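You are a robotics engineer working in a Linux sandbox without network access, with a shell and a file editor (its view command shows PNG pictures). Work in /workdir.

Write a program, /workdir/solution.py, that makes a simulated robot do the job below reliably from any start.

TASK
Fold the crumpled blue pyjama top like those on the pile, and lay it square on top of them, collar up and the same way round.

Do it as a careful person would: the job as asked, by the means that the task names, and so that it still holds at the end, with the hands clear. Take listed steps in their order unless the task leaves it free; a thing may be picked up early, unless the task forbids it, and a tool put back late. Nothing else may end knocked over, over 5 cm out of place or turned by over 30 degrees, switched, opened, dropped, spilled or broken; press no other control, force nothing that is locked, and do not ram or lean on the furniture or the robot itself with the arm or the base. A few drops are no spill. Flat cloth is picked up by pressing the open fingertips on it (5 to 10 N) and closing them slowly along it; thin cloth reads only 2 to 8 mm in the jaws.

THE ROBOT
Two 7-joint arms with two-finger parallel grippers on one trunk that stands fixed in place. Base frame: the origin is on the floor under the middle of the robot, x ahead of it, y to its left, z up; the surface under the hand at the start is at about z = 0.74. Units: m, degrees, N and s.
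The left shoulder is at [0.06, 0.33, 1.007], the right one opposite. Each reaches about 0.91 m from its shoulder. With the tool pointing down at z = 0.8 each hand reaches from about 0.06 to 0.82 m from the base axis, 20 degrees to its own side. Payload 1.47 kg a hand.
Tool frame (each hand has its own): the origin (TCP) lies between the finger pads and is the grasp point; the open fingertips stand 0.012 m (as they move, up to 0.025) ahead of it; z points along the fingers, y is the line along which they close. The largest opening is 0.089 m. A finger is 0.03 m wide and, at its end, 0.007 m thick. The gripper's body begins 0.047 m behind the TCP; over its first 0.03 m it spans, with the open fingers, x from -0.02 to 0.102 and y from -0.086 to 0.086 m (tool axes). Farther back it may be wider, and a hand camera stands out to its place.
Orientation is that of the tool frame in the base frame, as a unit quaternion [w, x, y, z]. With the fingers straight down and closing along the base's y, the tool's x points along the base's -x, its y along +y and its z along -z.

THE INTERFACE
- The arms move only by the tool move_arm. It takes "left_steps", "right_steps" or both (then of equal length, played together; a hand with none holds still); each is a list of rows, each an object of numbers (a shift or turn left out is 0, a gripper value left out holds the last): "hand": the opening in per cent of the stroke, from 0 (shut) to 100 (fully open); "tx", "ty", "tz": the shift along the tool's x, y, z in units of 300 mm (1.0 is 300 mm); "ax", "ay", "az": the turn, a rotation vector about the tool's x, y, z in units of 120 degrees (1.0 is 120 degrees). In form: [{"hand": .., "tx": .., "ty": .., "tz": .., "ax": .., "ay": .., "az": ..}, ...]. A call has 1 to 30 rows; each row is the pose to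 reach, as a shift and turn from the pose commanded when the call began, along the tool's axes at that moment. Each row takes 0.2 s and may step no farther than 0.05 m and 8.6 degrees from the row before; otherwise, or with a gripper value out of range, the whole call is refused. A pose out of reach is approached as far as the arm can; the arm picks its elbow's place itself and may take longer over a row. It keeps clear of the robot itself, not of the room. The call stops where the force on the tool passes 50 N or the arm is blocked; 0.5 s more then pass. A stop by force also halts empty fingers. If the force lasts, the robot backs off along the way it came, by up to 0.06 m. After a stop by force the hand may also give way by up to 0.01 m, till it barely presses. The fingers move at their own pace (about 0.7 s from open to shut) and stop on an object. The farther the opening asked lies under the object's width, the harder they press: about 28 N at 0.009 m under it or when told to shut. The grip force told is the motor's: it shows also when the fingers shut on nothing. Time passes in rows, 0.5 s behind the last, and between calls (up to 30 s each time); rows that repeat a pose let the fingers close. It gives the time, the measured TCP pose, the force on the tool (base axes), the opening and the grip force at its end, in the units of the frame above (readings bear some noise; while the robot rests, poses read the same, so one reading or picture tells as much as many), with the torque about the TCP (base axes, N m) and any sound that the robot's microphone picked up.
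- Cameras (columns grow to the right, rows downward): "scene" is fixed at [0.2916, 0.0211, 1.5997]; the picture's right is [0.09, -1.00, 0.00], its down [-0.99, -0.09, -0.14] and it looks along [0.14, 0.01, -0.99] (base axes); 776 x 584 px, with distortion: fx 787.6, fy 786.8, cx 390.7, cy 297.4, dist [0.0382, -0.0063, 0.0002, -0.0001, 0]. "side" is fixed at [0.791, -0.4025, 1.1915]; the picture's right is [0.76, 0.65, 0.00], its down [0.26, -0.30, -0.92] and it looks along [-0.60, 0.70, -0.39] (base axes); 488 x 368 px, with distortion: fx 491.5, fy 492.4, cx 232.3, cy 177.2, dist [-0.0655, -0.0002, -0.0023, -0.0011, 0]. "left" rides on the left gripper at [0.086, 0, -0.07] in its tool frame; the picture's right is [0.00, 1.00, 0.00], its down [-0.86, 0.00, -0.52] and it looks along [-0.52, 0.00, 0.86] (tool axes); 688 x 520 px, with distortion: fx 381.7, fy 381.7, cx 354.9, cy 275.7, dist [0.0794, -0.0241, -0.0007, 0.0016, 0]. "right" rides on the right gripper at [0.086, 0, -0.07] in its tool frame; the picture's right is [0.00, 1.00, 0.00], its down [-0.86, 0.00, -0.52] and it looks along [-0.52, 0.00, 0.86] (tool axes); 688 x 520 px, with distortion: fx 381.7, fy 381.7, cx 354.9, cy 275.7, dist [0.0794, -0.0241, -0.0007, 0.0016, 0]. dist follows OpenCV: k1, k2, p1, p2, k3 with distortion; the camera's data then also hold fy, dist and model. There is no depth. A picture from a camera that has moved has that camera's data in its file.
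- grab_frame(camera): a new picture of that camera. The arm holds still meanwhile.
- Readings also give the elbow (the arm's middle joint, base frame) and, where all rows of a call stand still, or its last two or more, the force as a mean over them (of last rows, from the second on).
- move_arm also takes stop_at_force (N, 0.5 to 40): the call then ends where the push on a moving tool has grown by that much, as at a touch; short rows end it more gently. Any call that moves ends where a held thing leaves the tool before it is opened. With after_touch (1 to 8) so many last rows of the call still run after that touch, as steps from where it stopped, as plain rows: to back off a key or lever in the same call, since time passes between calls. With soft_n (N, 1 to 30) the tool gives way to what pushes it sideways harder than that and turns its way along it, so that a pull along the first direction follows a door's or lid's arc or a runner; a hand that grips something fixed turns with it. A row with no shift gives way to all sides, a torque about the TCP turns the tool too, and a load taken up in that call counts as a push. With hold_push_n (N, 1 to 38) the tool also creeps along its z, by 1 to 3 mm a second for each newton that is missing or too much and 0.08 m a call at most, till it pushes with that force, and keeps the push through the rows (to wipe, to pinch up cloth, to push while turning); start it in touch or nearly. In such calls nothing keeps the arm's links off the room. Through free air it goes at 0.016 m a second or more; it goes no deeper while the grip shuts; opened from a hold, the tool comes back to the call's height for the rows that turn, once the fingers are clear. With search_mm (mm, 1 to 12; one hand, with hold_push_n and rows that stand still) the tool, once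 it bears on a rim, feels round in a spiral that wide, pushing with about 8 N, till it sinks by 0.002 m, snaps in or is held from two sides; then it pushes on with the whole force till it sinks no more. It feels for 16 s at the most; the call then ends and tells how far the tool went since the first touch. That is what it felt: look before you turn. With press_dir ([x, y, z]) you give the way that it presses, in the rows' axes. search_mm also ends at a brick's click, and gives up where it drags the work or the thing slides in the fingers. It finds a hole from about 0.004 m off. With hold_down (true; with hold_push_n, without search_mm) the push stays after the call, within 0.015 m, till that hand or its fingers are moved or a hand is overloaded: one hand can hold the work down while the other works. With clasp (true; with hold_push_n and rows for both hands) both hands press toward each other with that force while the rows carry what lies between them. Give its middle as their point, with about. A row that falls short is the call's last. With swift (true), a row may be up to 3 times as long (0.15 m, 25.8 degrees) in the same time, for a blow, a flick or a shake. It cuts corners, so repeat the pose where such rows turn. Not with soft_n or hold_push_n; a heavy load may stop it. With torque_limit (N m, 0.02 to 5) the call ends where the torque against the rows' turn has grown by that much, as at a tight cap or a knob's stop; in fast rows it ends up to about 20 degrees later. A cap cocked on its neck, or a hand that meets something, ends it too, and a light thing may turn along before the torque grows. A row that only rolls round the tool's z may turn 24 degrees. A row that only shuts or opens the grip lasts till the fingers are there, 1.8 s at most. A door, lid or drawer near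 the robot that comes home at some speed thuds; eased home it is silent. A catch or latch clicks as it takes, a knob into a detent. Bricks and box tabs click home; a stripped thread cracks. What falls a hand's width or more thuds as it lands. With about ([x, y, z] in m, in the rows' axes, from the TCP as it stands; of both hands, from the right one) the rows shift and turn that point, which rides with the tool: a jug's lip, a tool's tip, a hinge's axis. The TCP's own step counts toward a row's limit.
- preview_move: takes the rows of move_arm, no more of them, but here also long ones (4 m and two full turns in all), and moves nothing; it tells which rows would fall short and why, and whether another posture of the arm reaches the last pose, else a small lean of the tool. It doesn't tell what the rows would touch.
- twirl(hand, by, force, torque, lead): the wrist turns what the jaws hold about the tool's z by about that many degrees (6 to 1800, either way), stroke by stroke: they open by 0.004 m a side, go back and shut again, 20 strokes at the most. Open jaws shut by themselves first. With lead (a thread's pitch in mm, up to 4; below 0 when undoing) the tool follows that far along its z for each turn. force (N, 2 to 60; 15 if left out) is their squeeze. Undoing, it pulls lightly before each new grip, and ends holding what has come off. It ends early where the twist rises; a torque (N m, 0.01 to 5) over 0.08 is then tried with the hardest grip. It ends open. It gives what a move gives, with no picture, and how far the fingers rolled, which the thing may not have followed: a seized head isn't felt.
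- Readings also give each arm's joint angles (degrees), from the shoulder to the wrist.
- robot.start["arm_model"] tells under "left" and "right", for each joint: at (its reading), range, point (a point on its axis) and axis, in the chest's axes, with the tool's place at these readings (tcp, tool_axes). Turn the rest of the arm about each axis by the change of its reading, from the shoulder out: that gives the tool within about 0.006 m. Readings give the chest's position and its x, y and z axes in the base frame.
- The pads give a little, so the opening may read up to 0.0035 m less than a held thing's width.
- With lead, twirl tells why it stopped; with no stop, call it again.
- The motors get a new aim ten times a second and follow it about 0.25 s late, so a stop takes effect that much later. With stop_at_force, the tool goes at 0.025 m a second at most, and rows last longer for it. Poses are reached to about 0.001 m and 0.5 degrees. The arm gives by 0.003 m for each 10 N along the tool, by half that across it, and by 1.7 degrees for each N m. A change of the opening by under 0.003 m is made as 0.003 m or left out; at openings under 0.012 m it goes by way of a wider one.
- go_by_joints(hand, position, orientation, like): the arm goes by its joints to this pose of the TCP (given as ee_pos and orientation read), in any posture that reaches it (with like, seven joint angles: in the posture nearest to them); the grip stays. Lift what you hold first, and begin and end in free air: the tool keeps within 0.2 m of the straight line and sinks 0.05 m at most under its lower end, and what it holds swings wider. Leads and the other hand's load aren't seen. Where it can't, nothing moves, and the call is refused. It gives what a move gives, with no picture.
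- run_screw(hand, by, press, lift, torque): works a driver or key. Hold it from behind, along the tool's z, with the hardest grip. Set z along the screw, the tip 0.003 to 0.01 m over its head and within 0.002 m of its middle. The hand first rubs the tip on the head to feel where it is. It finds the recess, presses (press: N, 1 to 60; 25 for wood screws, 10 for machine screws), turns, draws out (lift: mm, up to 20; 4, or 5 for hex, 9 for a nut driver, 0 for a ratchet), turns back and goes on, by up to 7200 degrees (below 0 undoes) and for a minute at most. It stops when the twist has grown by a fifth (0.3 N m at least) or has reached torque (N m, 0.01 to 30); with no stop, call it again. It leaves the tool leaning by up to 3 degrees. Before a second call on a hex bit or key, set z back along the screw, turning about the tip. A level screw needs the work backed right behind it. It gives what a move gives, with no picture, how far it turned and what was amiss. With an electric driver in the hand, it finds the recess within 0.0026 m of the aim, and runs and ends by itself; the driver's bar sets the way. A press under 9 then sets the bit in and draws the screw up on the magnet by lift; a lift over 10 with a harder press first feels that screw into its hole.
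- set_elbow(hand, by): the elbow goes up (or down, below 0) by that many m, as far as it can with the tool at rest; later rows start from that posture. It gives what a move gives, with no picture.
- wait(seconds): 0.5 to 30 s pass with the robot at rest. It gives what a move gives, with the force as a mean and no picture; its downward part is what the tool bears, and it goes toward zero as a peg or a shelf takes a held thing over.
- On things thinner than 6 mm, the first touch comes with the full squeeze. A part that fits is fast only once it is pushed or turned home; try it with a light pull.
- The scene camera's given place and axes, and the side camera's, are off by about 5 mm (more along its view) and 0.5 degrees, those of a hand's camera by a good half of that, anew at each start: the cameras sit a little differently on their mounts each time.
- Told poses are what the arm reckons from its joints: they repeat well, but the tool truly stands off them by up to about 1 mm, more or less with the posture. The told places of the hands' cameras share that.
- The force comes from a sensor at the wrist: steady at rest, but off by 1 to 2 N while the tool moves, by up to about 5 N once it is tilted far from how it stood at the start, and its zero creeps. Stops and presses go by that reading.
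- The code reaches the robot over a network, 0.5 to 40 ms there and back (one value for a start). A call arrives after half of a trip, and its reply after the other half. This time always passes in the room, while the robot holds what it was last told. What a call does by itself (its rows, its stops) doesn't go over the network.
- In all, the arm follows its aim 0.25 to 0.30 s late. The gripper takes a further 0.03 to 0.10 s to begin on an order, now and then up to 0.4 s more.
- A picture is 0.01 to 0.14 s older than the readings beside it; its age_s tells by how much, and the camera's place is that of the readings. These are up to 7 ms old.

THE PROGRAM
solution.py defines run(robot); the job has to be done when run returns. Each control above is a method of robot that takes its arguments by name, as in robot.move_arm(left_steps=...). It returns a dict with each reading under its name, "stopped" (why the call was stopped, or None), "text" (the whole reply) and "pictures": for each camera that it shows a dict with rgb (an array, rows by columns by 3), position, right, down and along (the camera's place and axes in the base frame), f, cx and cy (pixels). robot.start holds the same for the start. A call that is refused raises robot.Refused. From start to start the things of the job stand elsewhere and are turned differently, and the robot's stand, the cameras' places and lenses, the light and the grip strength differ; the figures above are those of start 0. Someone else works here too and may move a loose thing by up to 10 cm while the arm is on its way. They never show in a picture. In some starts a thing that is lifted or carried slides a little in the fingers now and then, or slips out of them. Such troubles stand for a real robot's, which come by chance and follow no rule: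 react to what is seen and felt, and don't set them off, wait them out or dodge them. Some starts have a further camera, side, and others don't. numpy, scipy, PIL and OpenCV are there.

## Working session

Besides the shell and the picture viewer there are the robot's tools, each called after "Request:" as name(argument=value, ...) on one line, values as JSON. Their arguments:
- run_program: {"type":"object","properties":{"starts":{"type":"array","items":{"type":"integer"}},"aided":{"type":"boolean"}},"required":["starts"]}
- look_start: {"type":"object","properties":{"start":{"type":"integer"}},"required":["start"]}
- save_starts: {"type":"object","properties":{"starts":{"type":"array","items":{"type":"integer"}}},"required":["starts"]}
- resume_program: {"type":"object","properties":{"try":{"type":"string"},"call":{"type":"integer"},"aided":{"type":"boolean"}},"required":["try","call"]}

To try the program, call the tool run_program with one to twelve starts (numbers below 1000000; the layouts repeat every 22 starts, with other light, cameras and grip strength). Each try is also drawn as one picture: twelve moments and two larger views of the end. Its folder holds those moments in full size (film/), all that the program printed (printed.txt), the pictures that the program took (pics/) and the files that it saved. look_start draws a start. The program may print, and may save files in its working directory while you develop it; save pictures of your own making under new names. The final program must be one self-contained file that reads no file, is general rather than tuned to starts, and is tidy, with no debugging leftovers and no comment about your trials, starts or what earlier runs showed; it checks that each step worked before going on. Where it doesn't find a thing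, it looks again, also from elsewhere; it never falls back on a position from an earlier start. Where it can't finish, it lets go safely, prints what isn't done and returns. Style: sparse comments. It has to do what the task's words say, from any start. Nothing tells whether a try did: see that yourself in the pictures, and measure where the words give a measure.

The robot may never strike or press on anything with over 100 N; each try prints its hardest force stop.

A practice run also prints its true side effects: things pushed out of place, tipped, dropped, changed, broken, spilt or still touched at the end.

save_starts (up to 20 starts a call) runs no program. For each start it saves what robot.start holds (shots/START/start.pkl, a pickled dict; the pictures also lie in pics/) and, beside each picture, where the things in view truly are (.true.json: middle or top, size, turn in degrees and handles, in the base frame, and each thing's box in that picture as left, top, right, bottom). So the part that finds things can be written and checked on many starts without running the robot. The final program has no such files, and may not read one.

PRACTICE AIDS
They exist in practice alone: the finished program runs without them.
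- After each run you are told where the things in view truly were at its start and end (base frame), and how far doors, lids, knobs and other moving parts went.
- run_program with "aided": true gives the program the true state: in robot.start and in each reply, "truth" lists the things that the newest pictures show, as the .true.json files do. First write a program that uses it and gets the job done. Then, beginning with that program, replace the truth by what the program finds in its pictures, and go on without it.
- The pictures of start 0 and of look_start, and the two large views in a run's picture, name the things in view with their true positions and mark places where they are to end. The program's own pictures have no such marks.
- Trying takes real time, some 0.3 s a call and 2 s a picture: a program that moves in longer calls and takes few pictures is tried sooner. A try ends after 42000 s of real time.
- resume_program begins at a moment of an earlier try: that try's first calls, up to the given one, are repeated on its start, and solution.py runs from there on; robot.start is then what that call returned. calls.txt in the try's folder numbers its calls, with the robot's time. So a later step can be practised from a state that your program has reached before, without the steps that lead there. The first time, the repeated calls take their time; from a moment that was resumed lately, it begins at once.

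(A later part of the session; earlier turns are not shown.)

View /workdir/view/a.png

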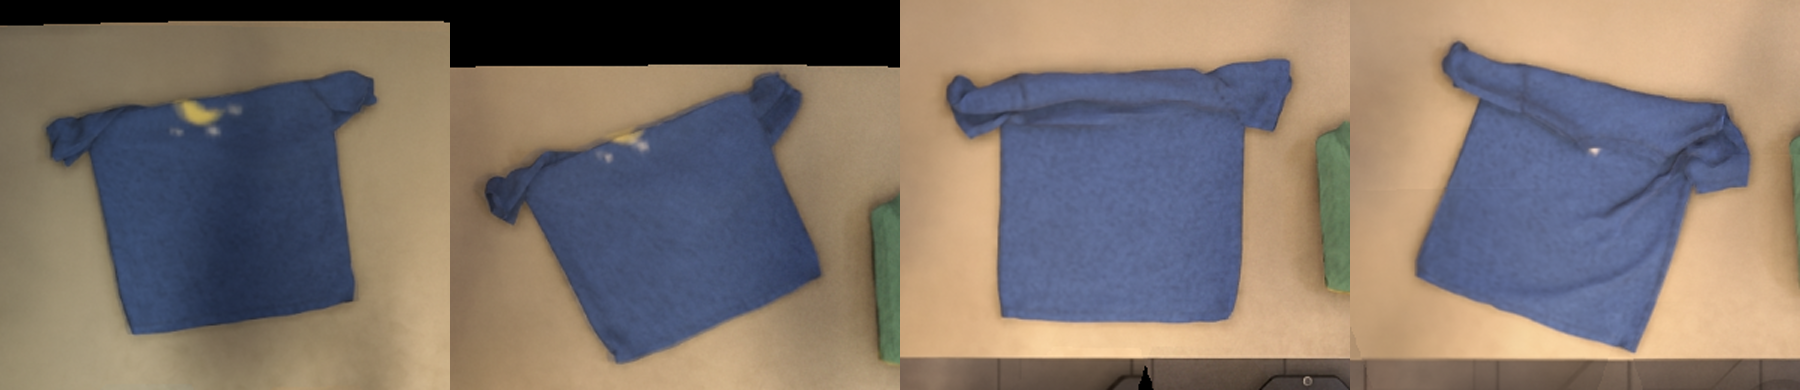

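```bash
cd /workdir; wc -l src/* dev/*.py; cat build.sh; cat src/a_head.py src/b_arms.py
```

```text
    68 src/a_head.py
   272 src/b_arms.py
   211 src/c_sight.py
   133 src/d_shirt.py
   144 src/e_eyes.py
   286 src/f_hands.py
   291 src/g_job.py
    99 dev/base.py
     8 dev/brief.py
    16 dev/data.py
   145 dev/debug.py
    18 dev/e1.py
    53 dev/e2.py
     6 dev/ids.py
    13 dev/ids0.py
    43 dev/kin.py
    15 dev/maps.py
   209 dev/mock.py
     3 dev/ms.py
   141 dev/prim.py
    15 dev/runmock.py
    12 dev/sheet.py
    10 dev/show.py
    25 dev/t_crease.py
    17 dev/t_fit.py
    23 dev/t_fit2.py
    23 dev/t_half.py
    26 dev/t_lay.py
    16 dev/t_motif.py
    13 dev/t_seg.py
    26 dev/tools.py
    24 dev/tr.py
    11 dev/v1.py
   114 dev/x1.py
    83 dev/x2.py
  2612 total
#!/bin/bash
# build.sh OUT [extra dev files]
out=$1; shift
cat /workdir/src/[a-z]_*.py "$@" > $out
"""Spread a crumpled top, fold it like those on the pile and lay it on them.

A hand pose is [x, y, z, yaw, lean_x, lean_y]: the place of the shut fingertips,
the heading of the camera's side, and the way the fingers lean (degrees).
"""
import collections
import contextlib
import dataclasses
import itertools
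import math

import cv2
import numpy as np
from scipy import ndimage, stats
from scipy.spatial.transform import Rotation

HANDS = ('left', 'right')
SIDE = {'left': 1, 'right': -1}
TIP = 0.025
STROKE = 0.089
TABLE_HEIGHT = 0.74


class Trouble(Exception):
    """A step failed; the job goes on from a new look."""


class GiveUp(Exception):
    """The job can't be finished."""


def unit(v):
    v = np.asarray(v, float)
    return v / np.maximum(np.linalg.norm(v, axis=-1, keepdims=True), 1e-9)


def length(v):
    return np.linalg.norm(v, axis=-1)


def across(v):
    return np.stack([-v[..., 1], v[..., 0]], -1)


def heading(v):
    return np.degrees(np.arctan2(v[..., 1], v[..., 0]))


def way(degrees):
    return np.stack([np.cos(np.radians(degrees)), np.sin(np.radians(degrees))], -1)


def dot(a, b):
    return (a * b).sum(-1)


def turned(points, degrees):
    u = way(degrees)
    return points[..., :1] * u + points[..., 1:] * across(u)


def excess(value, scale):
    return (np.maximum(value, 0) / scale) ** 2


def wrap(degrees, period=360):
    return (degrees + period / 2) % period - period / 2


# ---------------------------------------------------------------- arms

UPPER_ARM, FOREARM, WRIST_OFFSET, HAND_LENGTH = 0.298, 0.351, 0.076, 0.272
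HAND_BALLS = np.array([[0, 0, -0.025, 0.028], [0, 0.035, -0.09, 0.04], [0, -0.035, -0.09, 0.04],
                       [-0.01, 0, -0.135, 0.06], [0.095, 0, -0.11, 0.028], [0, 0, -0.2, 0.05],
                       [0, 0, -0.27, 0.058]])
ARM_RADII = np.r_[HAND_BALLS[:, 3], 0.072, 0.055, 0.055, 0.06, 0.072]
YAW_RANGE = 155


def tool_axes(poses):
    poses = np.atleast_2d(poses)
    lean = Rotation.from_rotvec(np.c_[poses[:, 5], -poses[:, 4], np.zeros(len(poses))], degrees=True)
    return (lean * Rotation.from_euler('z', poses[:, 3:4], degrees=True)).as_matrix() * [1, -1, -1]


def lean_axis(poses):
    angle = np.radians(length(poses[:, 4:]))[:, None]
    return np.c_[unit(poses[:, 4:]) * np.sin(angle), -np.cos(angle)]


def shifted(pose, xy=(0.0, 0.0), z=0.0):
    return pose + np.r_[xy, z, 0, 0, 0]


def tip_retreat(gap):
    return 0.013 * (gap / STROKE) ** 2


def overhang(pose, gap):
    """How far the lowest corner of the fingers lies under the pose's point."""
    x, y, z = abs(tool_axes(pose)[0, 2])
    return max(0.008 * x, 0.0155 * x - 0.004 * z) + (gap / 2 + 0.007) * y - tip_retreat(gap) * z


class Arms:
    """Reach, clearance and motion of the two arms."""

    def __init__(self, robot):
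        self.robot = robot
        self.state = dict(robot.start)
        self.shoulder = {'left': np.array([0.06, 0.33, 1.007]), 'right': np.array([0.06, -0.33, 1.007])}

    def bearing(self, hand, points):
        return heading(np.asarray(points)[..., :2] - self.shoulder[hand][:2])

    def pose(self, hand):
        w, x, y, z = self.state[hand + '_orientation']
        axes = Rotation.from_quat([x, y, z, w]).as_matrix()
        tip = np.array(self.state[hand + '_ee_pos']) + TIP * axes[:, 2]
        lean = unit(axes[:2, 2]) * math.degrees(math.acos(min(1.0, -axes[2, 2])))
        yaw = heading((tool_axes(np.r_[tip, 0, lean])[0].T @ axes)[:2, 0] * [1, -1])
        wound = self.bearing(hand, tip) + SIDE[hand] * self.state[hand + '_joint angles'][6]
        return np.r_[tip, wound + wrap(yaw - wound), lean]

    def gap(self, hand):
        return self.state[hand + '_finger_gap']

    def force(self, hand):
        return np.array(self.state[hand + '_ft_force'])

    def limb(self, hand, poses):
        """The places of wrist and elbow, with the elbow up."""
        axis, shoulder = lean_axis(poses), self.shoulder[hand]
        flange = poses[:, :3] - HAND_LENGTH * axis
        out = unit((flange - shoulder) * [1, 1, 0])
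        wrist = flange - WRIST_OFFSET * unit(out - dot(out, axis)[:, None] * axis)
        span = np.clip(length(wrist - shoulder), 0.1, UPPER_ARM + FOREARM - 1e-3)[:, None]
        chord = unit(wrist - shoulder)
        along = (UPPER_ARM ** 2 - FOREARM ** 2 + span ** 2) / (2 * span)
        up = unit([0, 0, 1] - chord[:, 2:] * chord)
        return wrist, shoulder + along * chord + np.sqrt(np.maximum(UPPER_ARM ** 2 - along ** 2, 0)) * up

    def extension(self, hand, poses):
        """The wrist's distance from the shoulder, and a margin (degrees) from being cramped or bent straight."""
        wrist, elbow = self.limb(hand, poses)
        chord = wrist - self.shoulder[hand]
        slopes = [heading(np.c_[-v[:, 2], dot(v[:, :2], unit(chord[:, :2]))]) for v in (wrist - elbow, lean_axis(poses))]
        out = dot(chord[:, :2], way(self.bearing(hand, poses)))
        return length(chord), np.minimum(slopes[0] - slopes[1] - 18, (out - 0.15) * 200)

    def reaches(self, hand, poses):
        poses = np.atleast_2d(poses)
        span, margin = self.extension(hand, poses)
        return (span < 0.638) & (margin > 0) & (abs(poses[:, 3] - self.bearing(hand, poses)) < YAW_RANGE)

    def strain(self, hand, points, z=None):
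        """A rough cost of having the hand at the points; without a height, of pinching there."""
        radius = length(points - self.shoulder[hand][:2])
        most = 0.845 if z is None else np.interp(z, [0.74, 1.0, 1.2, 1.3], [0.86, 0.88, 0.84, 0.78])
        return (excess(radius - most + 0.16, 0.1) + excess(0.33 - radius, 0.05)
                + (z is None) * excess(radius - 0.785, 0.02) + 50 * ((radius > most) | (points[..., 0] < 0.21)))

    def pair_strain(self, left, right, z=None):
        """A rough cost of having both hands at the points, each beside the other's arm."""
        cost = self.strain('left', left, z) + self.strain('right', right, z)
        for hand, own, other in (('left', left, right), ('right', right, left)):
            arm, apart = unit(own - self.shoulder[hand][:2]), other - own
            beside = np.where(dot(apart, arm) > 0, length(apart), -SIDE[hand] * dot(apart, across(arm)))
            cost = cost + excess(np.minimum(0.25, length(apart)) - beside, 0.05)
        return cost

    def leaned(self, hand, poses):
        """The poses, leaning outward or inward as far as the arm's reach needs."""
        poses = np.array(np.atleast_2d(poses), float)
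        outward = way(self.bearing(hand, poses))
        for _ in range(70):
            span, margin = self.extension(hand, poses)
            lean = dot(poses[:, 4:], outward)
            far = (span > 0.63) & (lean < np.where(poses[:, 2] > 0.9, 70, 52))
            near = (margin < 6) & (span < 0.6) & (lean > -25)
            if not (far | near).any():
                break
            poses[:, 4:] += 1.5 * outward * (far * 1.0 - near)[:, None]
        return poses

    def balls(self, hand, poses):
        poses = np.atleast_2d(poses)
        wrist, elbow = self.limb(hand, poses)
        forearm = wrist[:, None] + np.linspace(0, 1, 5)[:, None] * (elbow - wrist)[:, None]
        tool = poses[:, None, :3] + np.einsum('nij,kj->nki', tool_axes(poses), HAND_BALLS[:, :3])
        return np.concatenate([tool, forearm], 1)

    def clearance(self, poses):
        """The least room between the arms; a hand without poses stays where it is."""
        a, b = (self.balls(h, poses[h] if h in poses else self.pose(h)) for h in HANDS)
        return (length(a[:, :, None] - b[:, None]) - ARM_RADII[:, None] - ARM_RADII).min()

    def trace(self, keys, begin=None, step=0.045):
        """Poses, row by row, along the straight legs between the key poses."""
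        keys = {h: np.vstack([begin[h] if begin else self.pose(h), k]) for h, k in keys.items()}
        count = min(len(k) for k in keys.values())
        ticks = np.linspace(0, count - 1, 16 * (count - 1) + 1)
        fine = {h: self.leaned(h, np.c_[[np.interp(ticks, range(count), c) for c in k.T]].T)
                for h, k in keys.items()}
        effort = np.zeros(len(ticks) - 1)
        for h, poses in fine.items():
            extra = poses - np.c_[[np.interp(ticks, range(count), c) for c in keys[h].T]].T
            poses -= extra[0] * np.maximum(0, 1 - ticks)[:, None]
            change = np.diff(poses, axis=0)
            turn = np.hypot(change[:, 3], length(change[:, 4:]))
            effort = np.maximum(effort, np.maximum(length(change[:, :3]) / step, turn / 7.5))
        spent = np.r_[0, np.cumsum(effort + 1e-6)]
        marks = np.concatenate([np.linspace(a, b, max(1, math.ceil(b - a - 0.05)) + 1)[1:]
                                for a, b in zip(spent[:-1:16], spent[16::16])])
        return {h: np.c_[[np.interp(marks, spent, c) for c in poses.T]].T for h, poses in fine.items()}

    def feasible(self, rows, idle=None):
        return (all(self.reaches(h, poses).all() for h, poses in rows.items())
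                and self.clearance({**(idle or {}), **rows}) > 0.012)

    def play(self, rows, gaps=None, **options):
        """Send poses row by row, with one opening or one for each row."""
        count = len(next(iter(rows.values())))
        for first in range(0, count, 30):
            steps = {}
            for hand, poses in rows.items():
                now = self.pose(hand)
                axes = tool_axes(now)[0]
                part = np.array(poses[first:first + 30])
                aims = tool_axes(part)
                shifts = (part[:, :3] - TIP * aims[:, :, 2] - now[:3] + TIP * axes[:, 2]) @ axes
                turns = Rotation.from_matrix(axes.T @ aims).as_rotvec(degrees=True)
                values, last = np.c_[shifts / 0.3, turns / 120], np.zeros(6)
                for row in values:
                    change = row - last
                    last += change / max(1, length(change[:3]) * 0.3 / 0.049, length(change[3:]) * 120 / 8.4)
                    row[:] = last
                steps[hand + '_steps'] = [dict(zip(('tx', 'ty', 'tz', 'ax', 'ay', 'az'), row))
                                          for row in values.tolist()]
                if gaps is not None:
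                    for row, gap in zip(steps[hand + '_steps'], np.broadcast_to(gaps, count)[first:]):
                        row['hand'] = min(100.0, 100 * float(gap) / STROKE)
            self.state = self.robot.move_arm(**steps, **options)
            if self.state['stopped'] and 'stop_at_force' not in options:
                raise Trouble(self.state['stopped'])

    def move(self, keys, gaps=None, step=0.045, **options):
        self.play(self.trace(keys, step=step), gaps, **options)

    def travel(self, goals, gaps=None):
        """Move through free air: together, else in turn, if need be by way of the parking places."""
        least = min(0.006, self.clearance({}) - 0.003)
        parked = {h: [self.parked(h)] for h in HANDS}
        middle = np.mean([keys[0][:2] for keys in goals.values()], 0)
        above = {h: [shifted(keys[0], z=0.12), *keys] for h, keys in goals.items()}
        apart = {h: [shifted(keys[0], 0.07 * unit(keys[0][:2] - middle), 0.05), *keys] for h, keys in goals.items()}
        for ahead, goal in itertools.product(([], [parked], *([{h: parked[h]}] for h in HANDS)), (goals, above, apart)):
            for order in ([goal], *([{h: goal[h]} for h in hands] for hands in itertools.permutations(goal))):
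                at, moves = {h: self.pose(h) for h in HANDS}, []
                for keys in ahead + order:
                    moves.append(self.trace(keys, at))
                    if self.clearance({**at, **moves[-1]}) <= least:
                        break
                    at.update({h: rows[-1] for h, rows in moves[-1].items()})
                else:
                    for rows in moves:
                        self.play(rows, gaps)
                    return
        raise Trouble('the arms are in each other\'s way')

    def parked(self, hand):
        return np.array([0.4, SIDE[hand] * 0.38, 1.15, 0, 10, 0])

    def unwind(self, hand, pose):
        """Go to the pose with the elbow up and the wrist far from its limits."""
        pose = self.leaned(hand, pose)[0]
        axes = tool_axes(pose)[0]
        x, y, z, w = Rotation.from_matrix(axes).as_quat().tolist()
        bearing = float(self.bearing(hand, pose))
        like = [-SIDE[hand] * bearing, -10, 0, 95, 0, 65, SIDE[hand] * float(pose[3] - bearing)]
        try:
            self.state = self.robot.go_by_joints(hand=hand, position=(pose[:3] - TIP * axes[:, 2]).tolist(),
                                                 orientation=[w, x, y, z], like=like)
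        except self.robot.Refused:
            self.travel({hand: [pose]})

    def elbow_astray(self, hand):
        return length(self.balls(hand, self.pose(hand))[0, -1] - self.state[hand + '_elbow']) > 0.09

    def raise_elbow(self, hand):
        if 35 < abs(self.state[hand + '_joint angles'][2]) < 145 or self.elbow_astray(hand):
            try:
                self.state = self.robot.set_elbow(hand=hand, by=0.15)
            except self.robot.Refused:
                pass

    def grip_choices(self, hand, spot, z, goal, turn=0.0):
        """Poses for a pinch at the spot with their costs, cheapest first; the hand goes on to the goal, turning."""
        bearing = self.bearing(hand, spot.point)
        yaws = heading(spot.closing) + 90 + np.arange(-450, 450, 15.0)
        yaw, pitch, roll = (g.ravel() for g in np.meshgrid(
            yaws[abs(yaws - bearing) < YAW_RANGE - 4], np.arange(-25, 41, 5.0), np.unique([0, spot.roll / 2, spot.roll])))
        jaws = across(way(yaw))
        lean = way(yaw) * pitch[:, None] + jaws * (roll * (jaws @ spot.inward))[:, None]
        poses = np.c_[np.tile([*spot.point, z], (len(yaw), 1)), yaw, lean]
        twist = abs(yaw + turn - self.bearing(hand, goal))
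        cost = (spot.care * (wrap(yaw - heading(spot.closing) - 90, 180) / 30) ** 2 + ((spot.roll - roll) / 20) ** 2
                + (pitch / 28) ** 2 + excess(abs(pitch) - 25, 6)
                + 0.3 * ((yaw - bearing) / 90) ** 2 + 0.3 * (twist / 90) ** 2 + excess(twist - YAW_RANGE + 8, 12))
        good = self.reaches(hand, poses) & self.reaches(hand, shifted(poses, z=0.05))
        order = np.argsort(cost[good])
        return poses[good][order], cost[good][order]

    def grips(self, choices, limit=6):
        """The cheapest unlike sets of pinch poses, with their costs, that keep the hands apart."""
        if not all(len(cost) for _, cost in choices.values()):
            return []
        if len(choices) == 1:
            (hand, (poses, cost)), = choices.items()
            ranked = ((c, {hand: p}) for p, c in zip(poses, cost))
        else:
            ranked = self.grip_pairs(*choices['left'], *choices['right'])
        found = []
        for cost, poses in ranked:
            if all(max(abs(poses[h][3:] - other[h][3:]).max() for h in poses) > 19 for _, other in found):
                found.append((cost, poses))
                if len(found) == limit:
                    break
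        return found

    def grip_pairs(self, left, left_cost, right, right_cost):
        a, b = self.balls('left', left[:160]), self.balls('right', right[:160])
        total = left_cost[:160, None] + right_cost[:160]
        order = np.argsort(total, axis=None)
        for batch in np.array_split(order, max(1, len(order) // 500)):
            i, j = np.unravel_index(batch, total.shape)
            room = (length(a[i][:, :, None] - b[j][:, None]) - ARM_RADII[:, None] - ARM_RADII).min((1, 2))
            for k in np.flatnonzero(room > 0.02):
                yield total[i[k], j[k]], {'left': left[i[k]], 'right': right[j[k]]}
```

```bash
cd /workdir; cat src/c_sight.py src/d_shirt.py
```

```text
# ---------------------------------------------------------------- pictures

CELL = 0.002
MAP_X, MAP_Y = np.arange(0.1, 1.15, CELL), np.arange(-1.1, 1.1, CELL)
HAND_CAMERA = np.array([0.086, 0.0, -0.07 - TIP])


def to_cells(points):
    """Base x, y -> column, row of the table map."""
    return (np.asarray(points)[..., ::-1] - [MAP_Y[0], MAP_X[0]]) / CELL


def from_cells(cells):
    return (np.asarray(cells, float) * CELL + [MAP_Y[0], MAP_X[0]])[..., ::-1]


def sample(layer, points, order=1):
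    cells = to_cells(points)
    return ndimage.map_coordinates(layer, [cells[..., 1], cells[..., 0]], order=order, mode='nearest')


def project(picture, points):
    offset = (points - picture['position']).astype(np.float32)
    depth = np.maximum(offset @ picture['along'].astype(np.float32), 1e-3)
    x, y = (offset @ picture[k].astype(np.float32) / depth for k in ('right', 'down'))
    k1, k2, p1, p2, k3 = map(float, picture.get('dist', np.zeros(5)))
    r2 = np.minimum(x * x + y * y, 2.0)
    gain = 1 + r2 * (k1 + r2 * (k2 + r2 * k3))
    u = picture['cx'] + picture['f'] * (x * gain + 2 * p1 * x * y + p2 * (r2 + 2 * x * x))
    v = picture['cy'] + picture.get('fy', picture['f']) * (y * gain + p1 * (r2 + 2 * y * y) + 2 * p2 * x * y)
    return u.astype(np.float32), v.astype(np.float32)


def unproject(picture, pixels, z):
    lens = np.array([[picture['f'], 0, picture['cx']], [0, picture.get('fy', picture['f']), picture['cy']], [0, 0, 1]])
    flat = cv2.undistortPoints(np.asarray(pixels, float).reshape(-1, 1, 2), lens,
                               np.asarray(picture.get('dist', np.zeros(5)), float))[:, 0]
    rays = picture['along'] + flat[:, :1] * picture['right'] + flat[:, 1:] * picture['down']
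    return (picture['position'] + rays * (z - picture['position'][2]) / rays[:, 2:])[:, :2]


def past_fingers(picture):
    """The pixels of a hand camera's picture that the open fingers leave free."""
    rows, columns = picture['rgb'].shape[:2]
    free = np.zeros((rows, columns), np.uint8)
    free[5:-3, 3:-3] = 1
    for side in (1, -1):
        edge = np.array([[0.32, 0.135], [0.255, 0.33], [0.34, 0.8], [1.2, 0.8], [0.52, 0.135]]) * [side, 1]
        cv2.fillPoly(free, [np.int32(edge * picture['f'] + [picture['cx'], picture['cy']])], 0)
    return free


def blueness(rgb):
    r, g, b = cv2.split(cv2.GaussianBlur(rgb.astype(np.float32), (0, 0), 0.8))
    return np.clip(0.5 + (b - 0.8 * r - 0.2 * g - 3) / (b + r + 14) * 4 - 0.1, 0, 1)


def greenness(rgb):
    r, g, b = cv2.split(cv2.GaussianBlur(rgb.astype(np.float32), (0, 0), 0.8))
    return np.clip(0.5 + (g - np.maximum(r, b) - 2) / (g + 14) * 6, 0, 1)


def yellowness(rgb):
    r, g, b = cv2.split(cv2.GaussianBlur(rgb.astype(np.float32), (0, 0), 0.8))
    return np.clip(0.5 + (np.minimum(r, 1.2 * g) - b - 12) / (b + r + 14) * 4, 0, 1)


def plain(rgb):
    """One where the picture shows a warm, even surface."""
    soft = np.log(cv2.GaussianBlur(rgb.astype(np.float32), (0, 0), 1.5) + 12)
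    slope = np.hypot(cv2.Sobel(soft, -1, 1, 0), cv2.Sobel(soft, -1, 0, 1)).max(2) / 8
    return ((slope < 0.011) & (soft[..., 0] > soft[..., 2])).astype(np.float32)


class Map:
    """Hand camera pictures laid on a level plane."""

    def __init__(self, pictures, z):
        self.pictures = pictures
        plane = np.stack([*np.meshgrid(MAP_X, MAP_Y, indexing='ij'), np.full((len(MAP_X), len(MAP_Y)), z)], -1)
        self.lookups, self.weights = [], []
        for picture in pictures:
            lookup = project(picture, plane)
            steep = (picture['position'][2] - z) / length(plane - picture['position'])
            self.lookups.append(lookup)
            self.weights.append(cv2.remap(past_fingers(picture), *lookup, cv2.INTER_NEAREST) * steep ** 12)
        self.seen = sum(self.weights) > 0

    def layers(self, measure):
        return [cv2.remap(measure(p['rgb']), *lookup, cv2.INTER_LINEAR)
                for p, lookup in zip(self.pictures, self.lookups)]

    def layer(self, measure):
        return sum(w * part for w, part in zip(self.weights, self.layers(measure))) / (sum(self.weights) + 1e-12)


def grown(mask, by):
    """The mask widened by so many metres, or shrunk if below zero."""
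    size = 2 * round(abs(by) / CELL) + 1
    disc = cv2.getStructuringElement(cv2.MORPH_ELLIPSE, (size, size))
    return (cv2.dilate if by > 0 else cv2.erode)(mask.astype(np.uint8), disc) > 0


def largest(mask):
    labels, count = ndimage.label(mask)
    return labels == 1 + np.argmax(np.bincount(labels.ravel())[1:]) if count else mask


def solid(mask):
    return ndimage.binary_fill_holes(largest(grown(grown(grown(mask, -0.002), 0.006), -0.004)))


def resample(loop, spacing):
    loop = np.vstack([loop, loop[:1]])
    run = np.r_[0, np.cumsum(length(np.diff(loop, axis=0)))]
    marks = np.arange(0, run[-1], spacing)
    return np.c_[np.interp(marks, run, loop[:, 0]), np.interp(marks, run, loop[:, 1])]


def signed_distance(mask):
    mask = mask.astype(np.uint8)
    outside, inside = (cv2.distanceTransform(m, cv2.DIST_L2, 5) for m in (1 - mask, mask))
    return np.where(mask, 0.5 - inside, outside - 0.5) * CELL


class Blob:
    """A silhouette on the map; cloth that hangs over the table's brink is not part of it."""

    def __init__(self, mask, brink):
        self.mask, self.brink = mask, brink
        self.motif = None
        self.area = mask.sum() * CELL ** 2
        self.centre = from_cells(np.argwhere(mask).mean(0)[::-1])
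        self.distance = signed_distance(mask)
        contour = max(cv2.findContours(mask.astype(np.uint8), cv2.RETR_EXTERNAL, cv2.CHAIN_APPROX_NONE)[0], key=len)
        smooth = ndimage.gaussian_filter1d(from_cells(contour[:, 0]), 1.0, axis=0, mode='wrap')
        self.outline = resample(smooth, 0.003)

    def note_motif(self, yellow):
        """Keep the place of the motif that is printed on the front, if it shows."""
        patch = largest(yellow & (self.distance < -0.005))
        if patch.sum() * CELL ** 2 > 1.5e-4:
            self.motif = from_cells(np.argwhere(patch).mean(0)[::-1])

    def tips(self, arm=9):
        """Convex corners of the outline as (point, inward direction, angle), sharpest first."""
        before, after = (unit(np.roll(self.outline, k, 0) - self.outline) for k in (arm, -arm))
        inward = unit(before + after)
        angle = np.degrees(np.arccos(np.clip((before * after).sum(1), -1, 1)))
        angle[sample(self.distance, self.outline + 0.008 * inward) > 0] = 180
        sharpest = (angle == ndimage.minimum_filter1d(angle, 13, mode='wrap')) & (angle < 145)
        return sorted(((self.outline[i], inward[i], angle[i]) for i in np.flatnonzero(sharpest)), key=lambda t: t[2])

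    def ends(self):
        """The two points of the outline that lie farthest apart."""
        apart = length(self.outline[:, None] - self.outline)
        return self.outline[list(np.unravel_index(np.argmax(apart), apart.shape))]

    def inward(self, point, reach=0.05):
        cloth = from_cells(np.argwhere(self.mask)[:, ::-1])
        return unit(cloth[length(cloth - point) < reach].mean(0) - point)

    def corner(self, guess, inward, within=0.045):
        """The outermost point of the outline near a guess."""
        away = length(self.outline - guess)
        near = away < max(within, away.min() + 0.015)
        return self.outline[near][np.argmin((self.outline[near] - guess) @ inward + 0.25 * away[near])]

    def edge(self, origin, outward, span):
        """The straight line along the outline's side beyond a stretch through the origin: middle and normal."""
        along = across(outward)
        marks = np.linspace(-span / 2, span / 2, 25)
        rays = origin + marks[:, None, None] * along + np.arange(0, 0.35, 0.001)[:, None] * outward
        inside = sample(self.distance, rays) < 0
        reach = (inside * np.arange(inside.shape[1])).max(1) * 0.001
        slope, middle = stats.theilslopes(reach, marks, method='joint')[:2]
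        return origin + middle * outward, unit(outward - slope * along)


class Box:
    """The rectangle of a folded top; its axis points to the collar."""

    def __init__(self, blob, axis):
        self.blob, self.centre = blob, blob.centre
        for _ in range(2):
            (left, left_way), (right, right_way) = (blob.edge(self.centre, s * across(axis), 0.12) for s in (1, -1))
            axis = unit(across(right_way - left_way))
            self.centre = (left + right) / 2
        self.axis, self.width = axis, (left - right) @ across(axis)
        along = (blob.outline - self.centre) @ axis
        foot = (blob.edge(self.centre, -axis, 0.12)[0] - self.centre) @ axis
        self.length = along.max() - foot
        self.centre = self.centre + axis * (along.max() + foot) / 2
        self.fill = blob.area / (self.width * self.length)
        self.spill = (abs(self.own(blob.outline)) - [self.length / 2, self.width / 2]).max()

    def own(self, points):
        return turned(points - self.centre, -heading(self.axis))

    def place(self, along, aside=0.0):
        return self.centre + along * self.axis + aside * across(self.axis)


def collar_way(blob):
    """The way to a folded top's collar: the end of its long axis that has the emptier corners."""
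    corners = cv2.boxPoints(cv2.minAreaRect(blob.outline.astype(np.float32)))
    axis = unit(max(np.diff(corners[:3], axis=0), key=length))
    empty = sample(blob.distance, corners) * np.sign((corners - blob.centre) @ axis)
    return axis * np.sign(empty.sum())


# ---------------------------------------------------------------- the top's pattern

HALF_PATTERN = np.array([[0, -0.208], [0.155, -0.208], [0.157, 0.046], [0.196, 0.038], [0.241, 0.113],
                         [0.19, 0.148], [0.14, 0.175], [0.05, 0.215], [0, 0.205]])
PATTERN = np.vstack([HALF_PATTERN, HALF_PATTERN[-2:0:-1] * [-1, 1]])
PATTERN_RIM = resample(PATTERN, 0.025)
FINE_RIM = resample(PATTERN, 0.008)
HEM_LINE, COLLAR_LINE = HALF_PATTERN[:, 1].min(), HALF_PATTERN[:, 1].max()
MOTIF = np.array([0.0, 0.078])
CORNERS = {(name, side): (HALF_PATTERN[corner] * [side, 1], unit(np.multiply(inward, [side, 1])))
           for side in (1, -1) for name, corner, inward in (('hem', 1, (-1, 1)), ('cuff', 4, (-1, -0.15)))}
UNFOLDED = 1.0


def pattern_layer():
    mask = np.zeros((501, 501), np.uint8)
    cv2.fillPoly(mask, [np.int32(np.round((PATTERN / CELL + 250) * 16))], 1, shift=4)
    return signed_distance(mask)


PATTERN_DISTANCE = pattern_layer()


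def pattern_distance(points):
    cells = points / CELL + 250
    return ndimage.map_coordinates(PATTERN_DISTANCE, [cells[..., 1], cells[..., 0]], order=1, mode='nearest')


def mirrored(points, normal, offset):
    return points - 2 * (dot(points, normal) - offset)[..., None] * normal


def folded(points, normal, offset):
    return points - 2 * np.maximum(dot(points, normal) - offset, 0)[..., None] * normal


def loss(errors):
    return np.log1p((errors / 0.008) ** 2).mean(-1)


def best_guess(misfits, guesses):
    """Robust least squares from several guesses at once."""
    steps = np.array([0.002, 0.002, 0.6, 0.6, 0.002])
    for _ in range(20):
        errors = misfits(guesses)
        slopes = np.stack([misfits(guesses + s) - errors for s in np.diag(steps)], -1)
        weighted = (slopes / (1 + (errors[..., None] / 0.008) ** 2)).transpose(0, 2, 1)
        change = np.linalg.solve(weighted @ slopes + 1e-6 * np.eye(5), weighted @ errors[..., None])
        guesses = guesses - change[..., 0] * steps
    errors = misfits(guesses)
    best = np.argmin(loss(errors))
    return guesses[best], errors[best]


def rim_misfits(guesses, blob, rim):
    """For rows of x, y, turn, heading and offset of a crease: how far the rim lies outside the silhouette."""
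    rim = guesses[:, None, :2] + turned(folded(rim, way(guesses[:, 3:4]), guesses[:, 4:5]), guesses[:, 2:3])
    hanging = np.maximum(blob.brink + 0.006 - rim[..., 0], 0)
    rim[..., 0] += hanging
    outside = sample(blob.distance, rim)
    free = np.where(guesses[:, 4:5] > UNFOLDED / 2, 0.09, 0.03)
    return np.where(hanging > 0, np.maximum(outside, 0), outside) + 0.25 * np.maximum(hanging - free, 0)


def misfits(guesses, blob, outline):
    """How far the pattern lies outside the silhouette, and the outline off the pattern's."""
    normal, offset = way(guesses[:, 3:4]), guesses[:, 4:5]
    points = turned(outline - guesses[:, None, :2], -guesses[:, 2:3])
    layers = np.minimum(pattern_distance(points), pattern_distance(mirrored(points, normal, offset)))
    apart = np.maximum(layers, dot(points, normal) - offset)
    return np.c_[np.maximum(rim_misfits(guesses, blob, PATTERN_RIM), 0),
                 np.where(outline[:, 0] < blob.brink + 0.008, np.maximum(apart, 0), apart)]


class Fit:
    """The pattern, flat or folded once, laid over a silhouette."""

    def __init__(self, blob, guess, errors):
        self.blob, self.guess = blob, guess
        self.centre, self.turn, self.normal, self.offset = guess[:2], guess[2], way(guess[3]), guess[4]
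        self.error, self.worst = loss(errors), abs(errors).max()

    @classmethod
    def search(cls, blob, guesses):
        outline, guesses = resample(blob.outline, 0.018), np.array(guesses, float)
        guesses = guesses[np.argsort(loss(misfits(guesses, blob, outline[::2])))[:40]]
        return cls(blob, *best_guess(lambda g: misfits(g, blob, outline), guesses))

    @classmethod
    def flat(cls, blob):
        return cls.search(blob, [[*blob.centre, turn, 0, UNFOLDED] for turn in range(0, 360, 15)])

    @classmethod
    def creased(cls, blob):
        grid = np.stack(np.meshgrid(*[np.arange(-0.25, 0.25, 0.015)] * 2), -1).reshape(-1, 2)
        cloth = grid[pattern_distance(grid) < 0]
        guesses = []
        for crease, offset in itertools.product(range(-90, 270, 15), np.arange(0, 0.2, 0.03)):
            normal = way(crease)
            points = folded(cloth, normal, offset)
            twice = pattern_distance(mirrored(cloth, normal, offset)) < 0
            middle = np.average(points, 0, 1 / (1 + twice))
            guesses += [[*(blob.centre - turned(middle, turn)), turn, crease, offset] for turn in range(0, 360, 15)]
        return cls.search(blob, guesses)

    def followed(self, blob, rim):
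        """The flat fit, moved so that these points of its own lie on a new silhouette's outline."""
        return Fit(blob, *best_guess(lambda g: rim_misfits(g, blob, rim), self.guess[None]))

    def place(self, points):
        return self.centre + turned(folded(np.asarray(points, float), self.normal, self.offset), self.turn)

    def own(self, points):
        return turned(points - self.centre, -self.turn)

    def missing(self, points):
        return rim_misfits(self.guess[None], self.blob, np.atleast_2d(points))[0]

    def crease_distance(self, point):
        """How far the point lies in the part that is turned over."""
        return point @ self.normal - self.offset

    def doubled(self, point):
        return pattern_distance(mirrored(point, self.normal, self.offset)[None])[0] < 0.015

    def front_chance(self):
        """The chance that the part which isn't turned over lies front up."""
        shows = 1.0 if self.blob.motif is not None else 0.3 if self.doubled(MOTIF) else 0.0
        return 0.5 - (shows - 0.5) * np.clip(self.crease_distance(MOTIF) / 0.025, -1, 1)

    def agrees(self):
        return self.blob.motif is None or length(self.blob.motif - self.place(MOTIF)) < 0.06
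```

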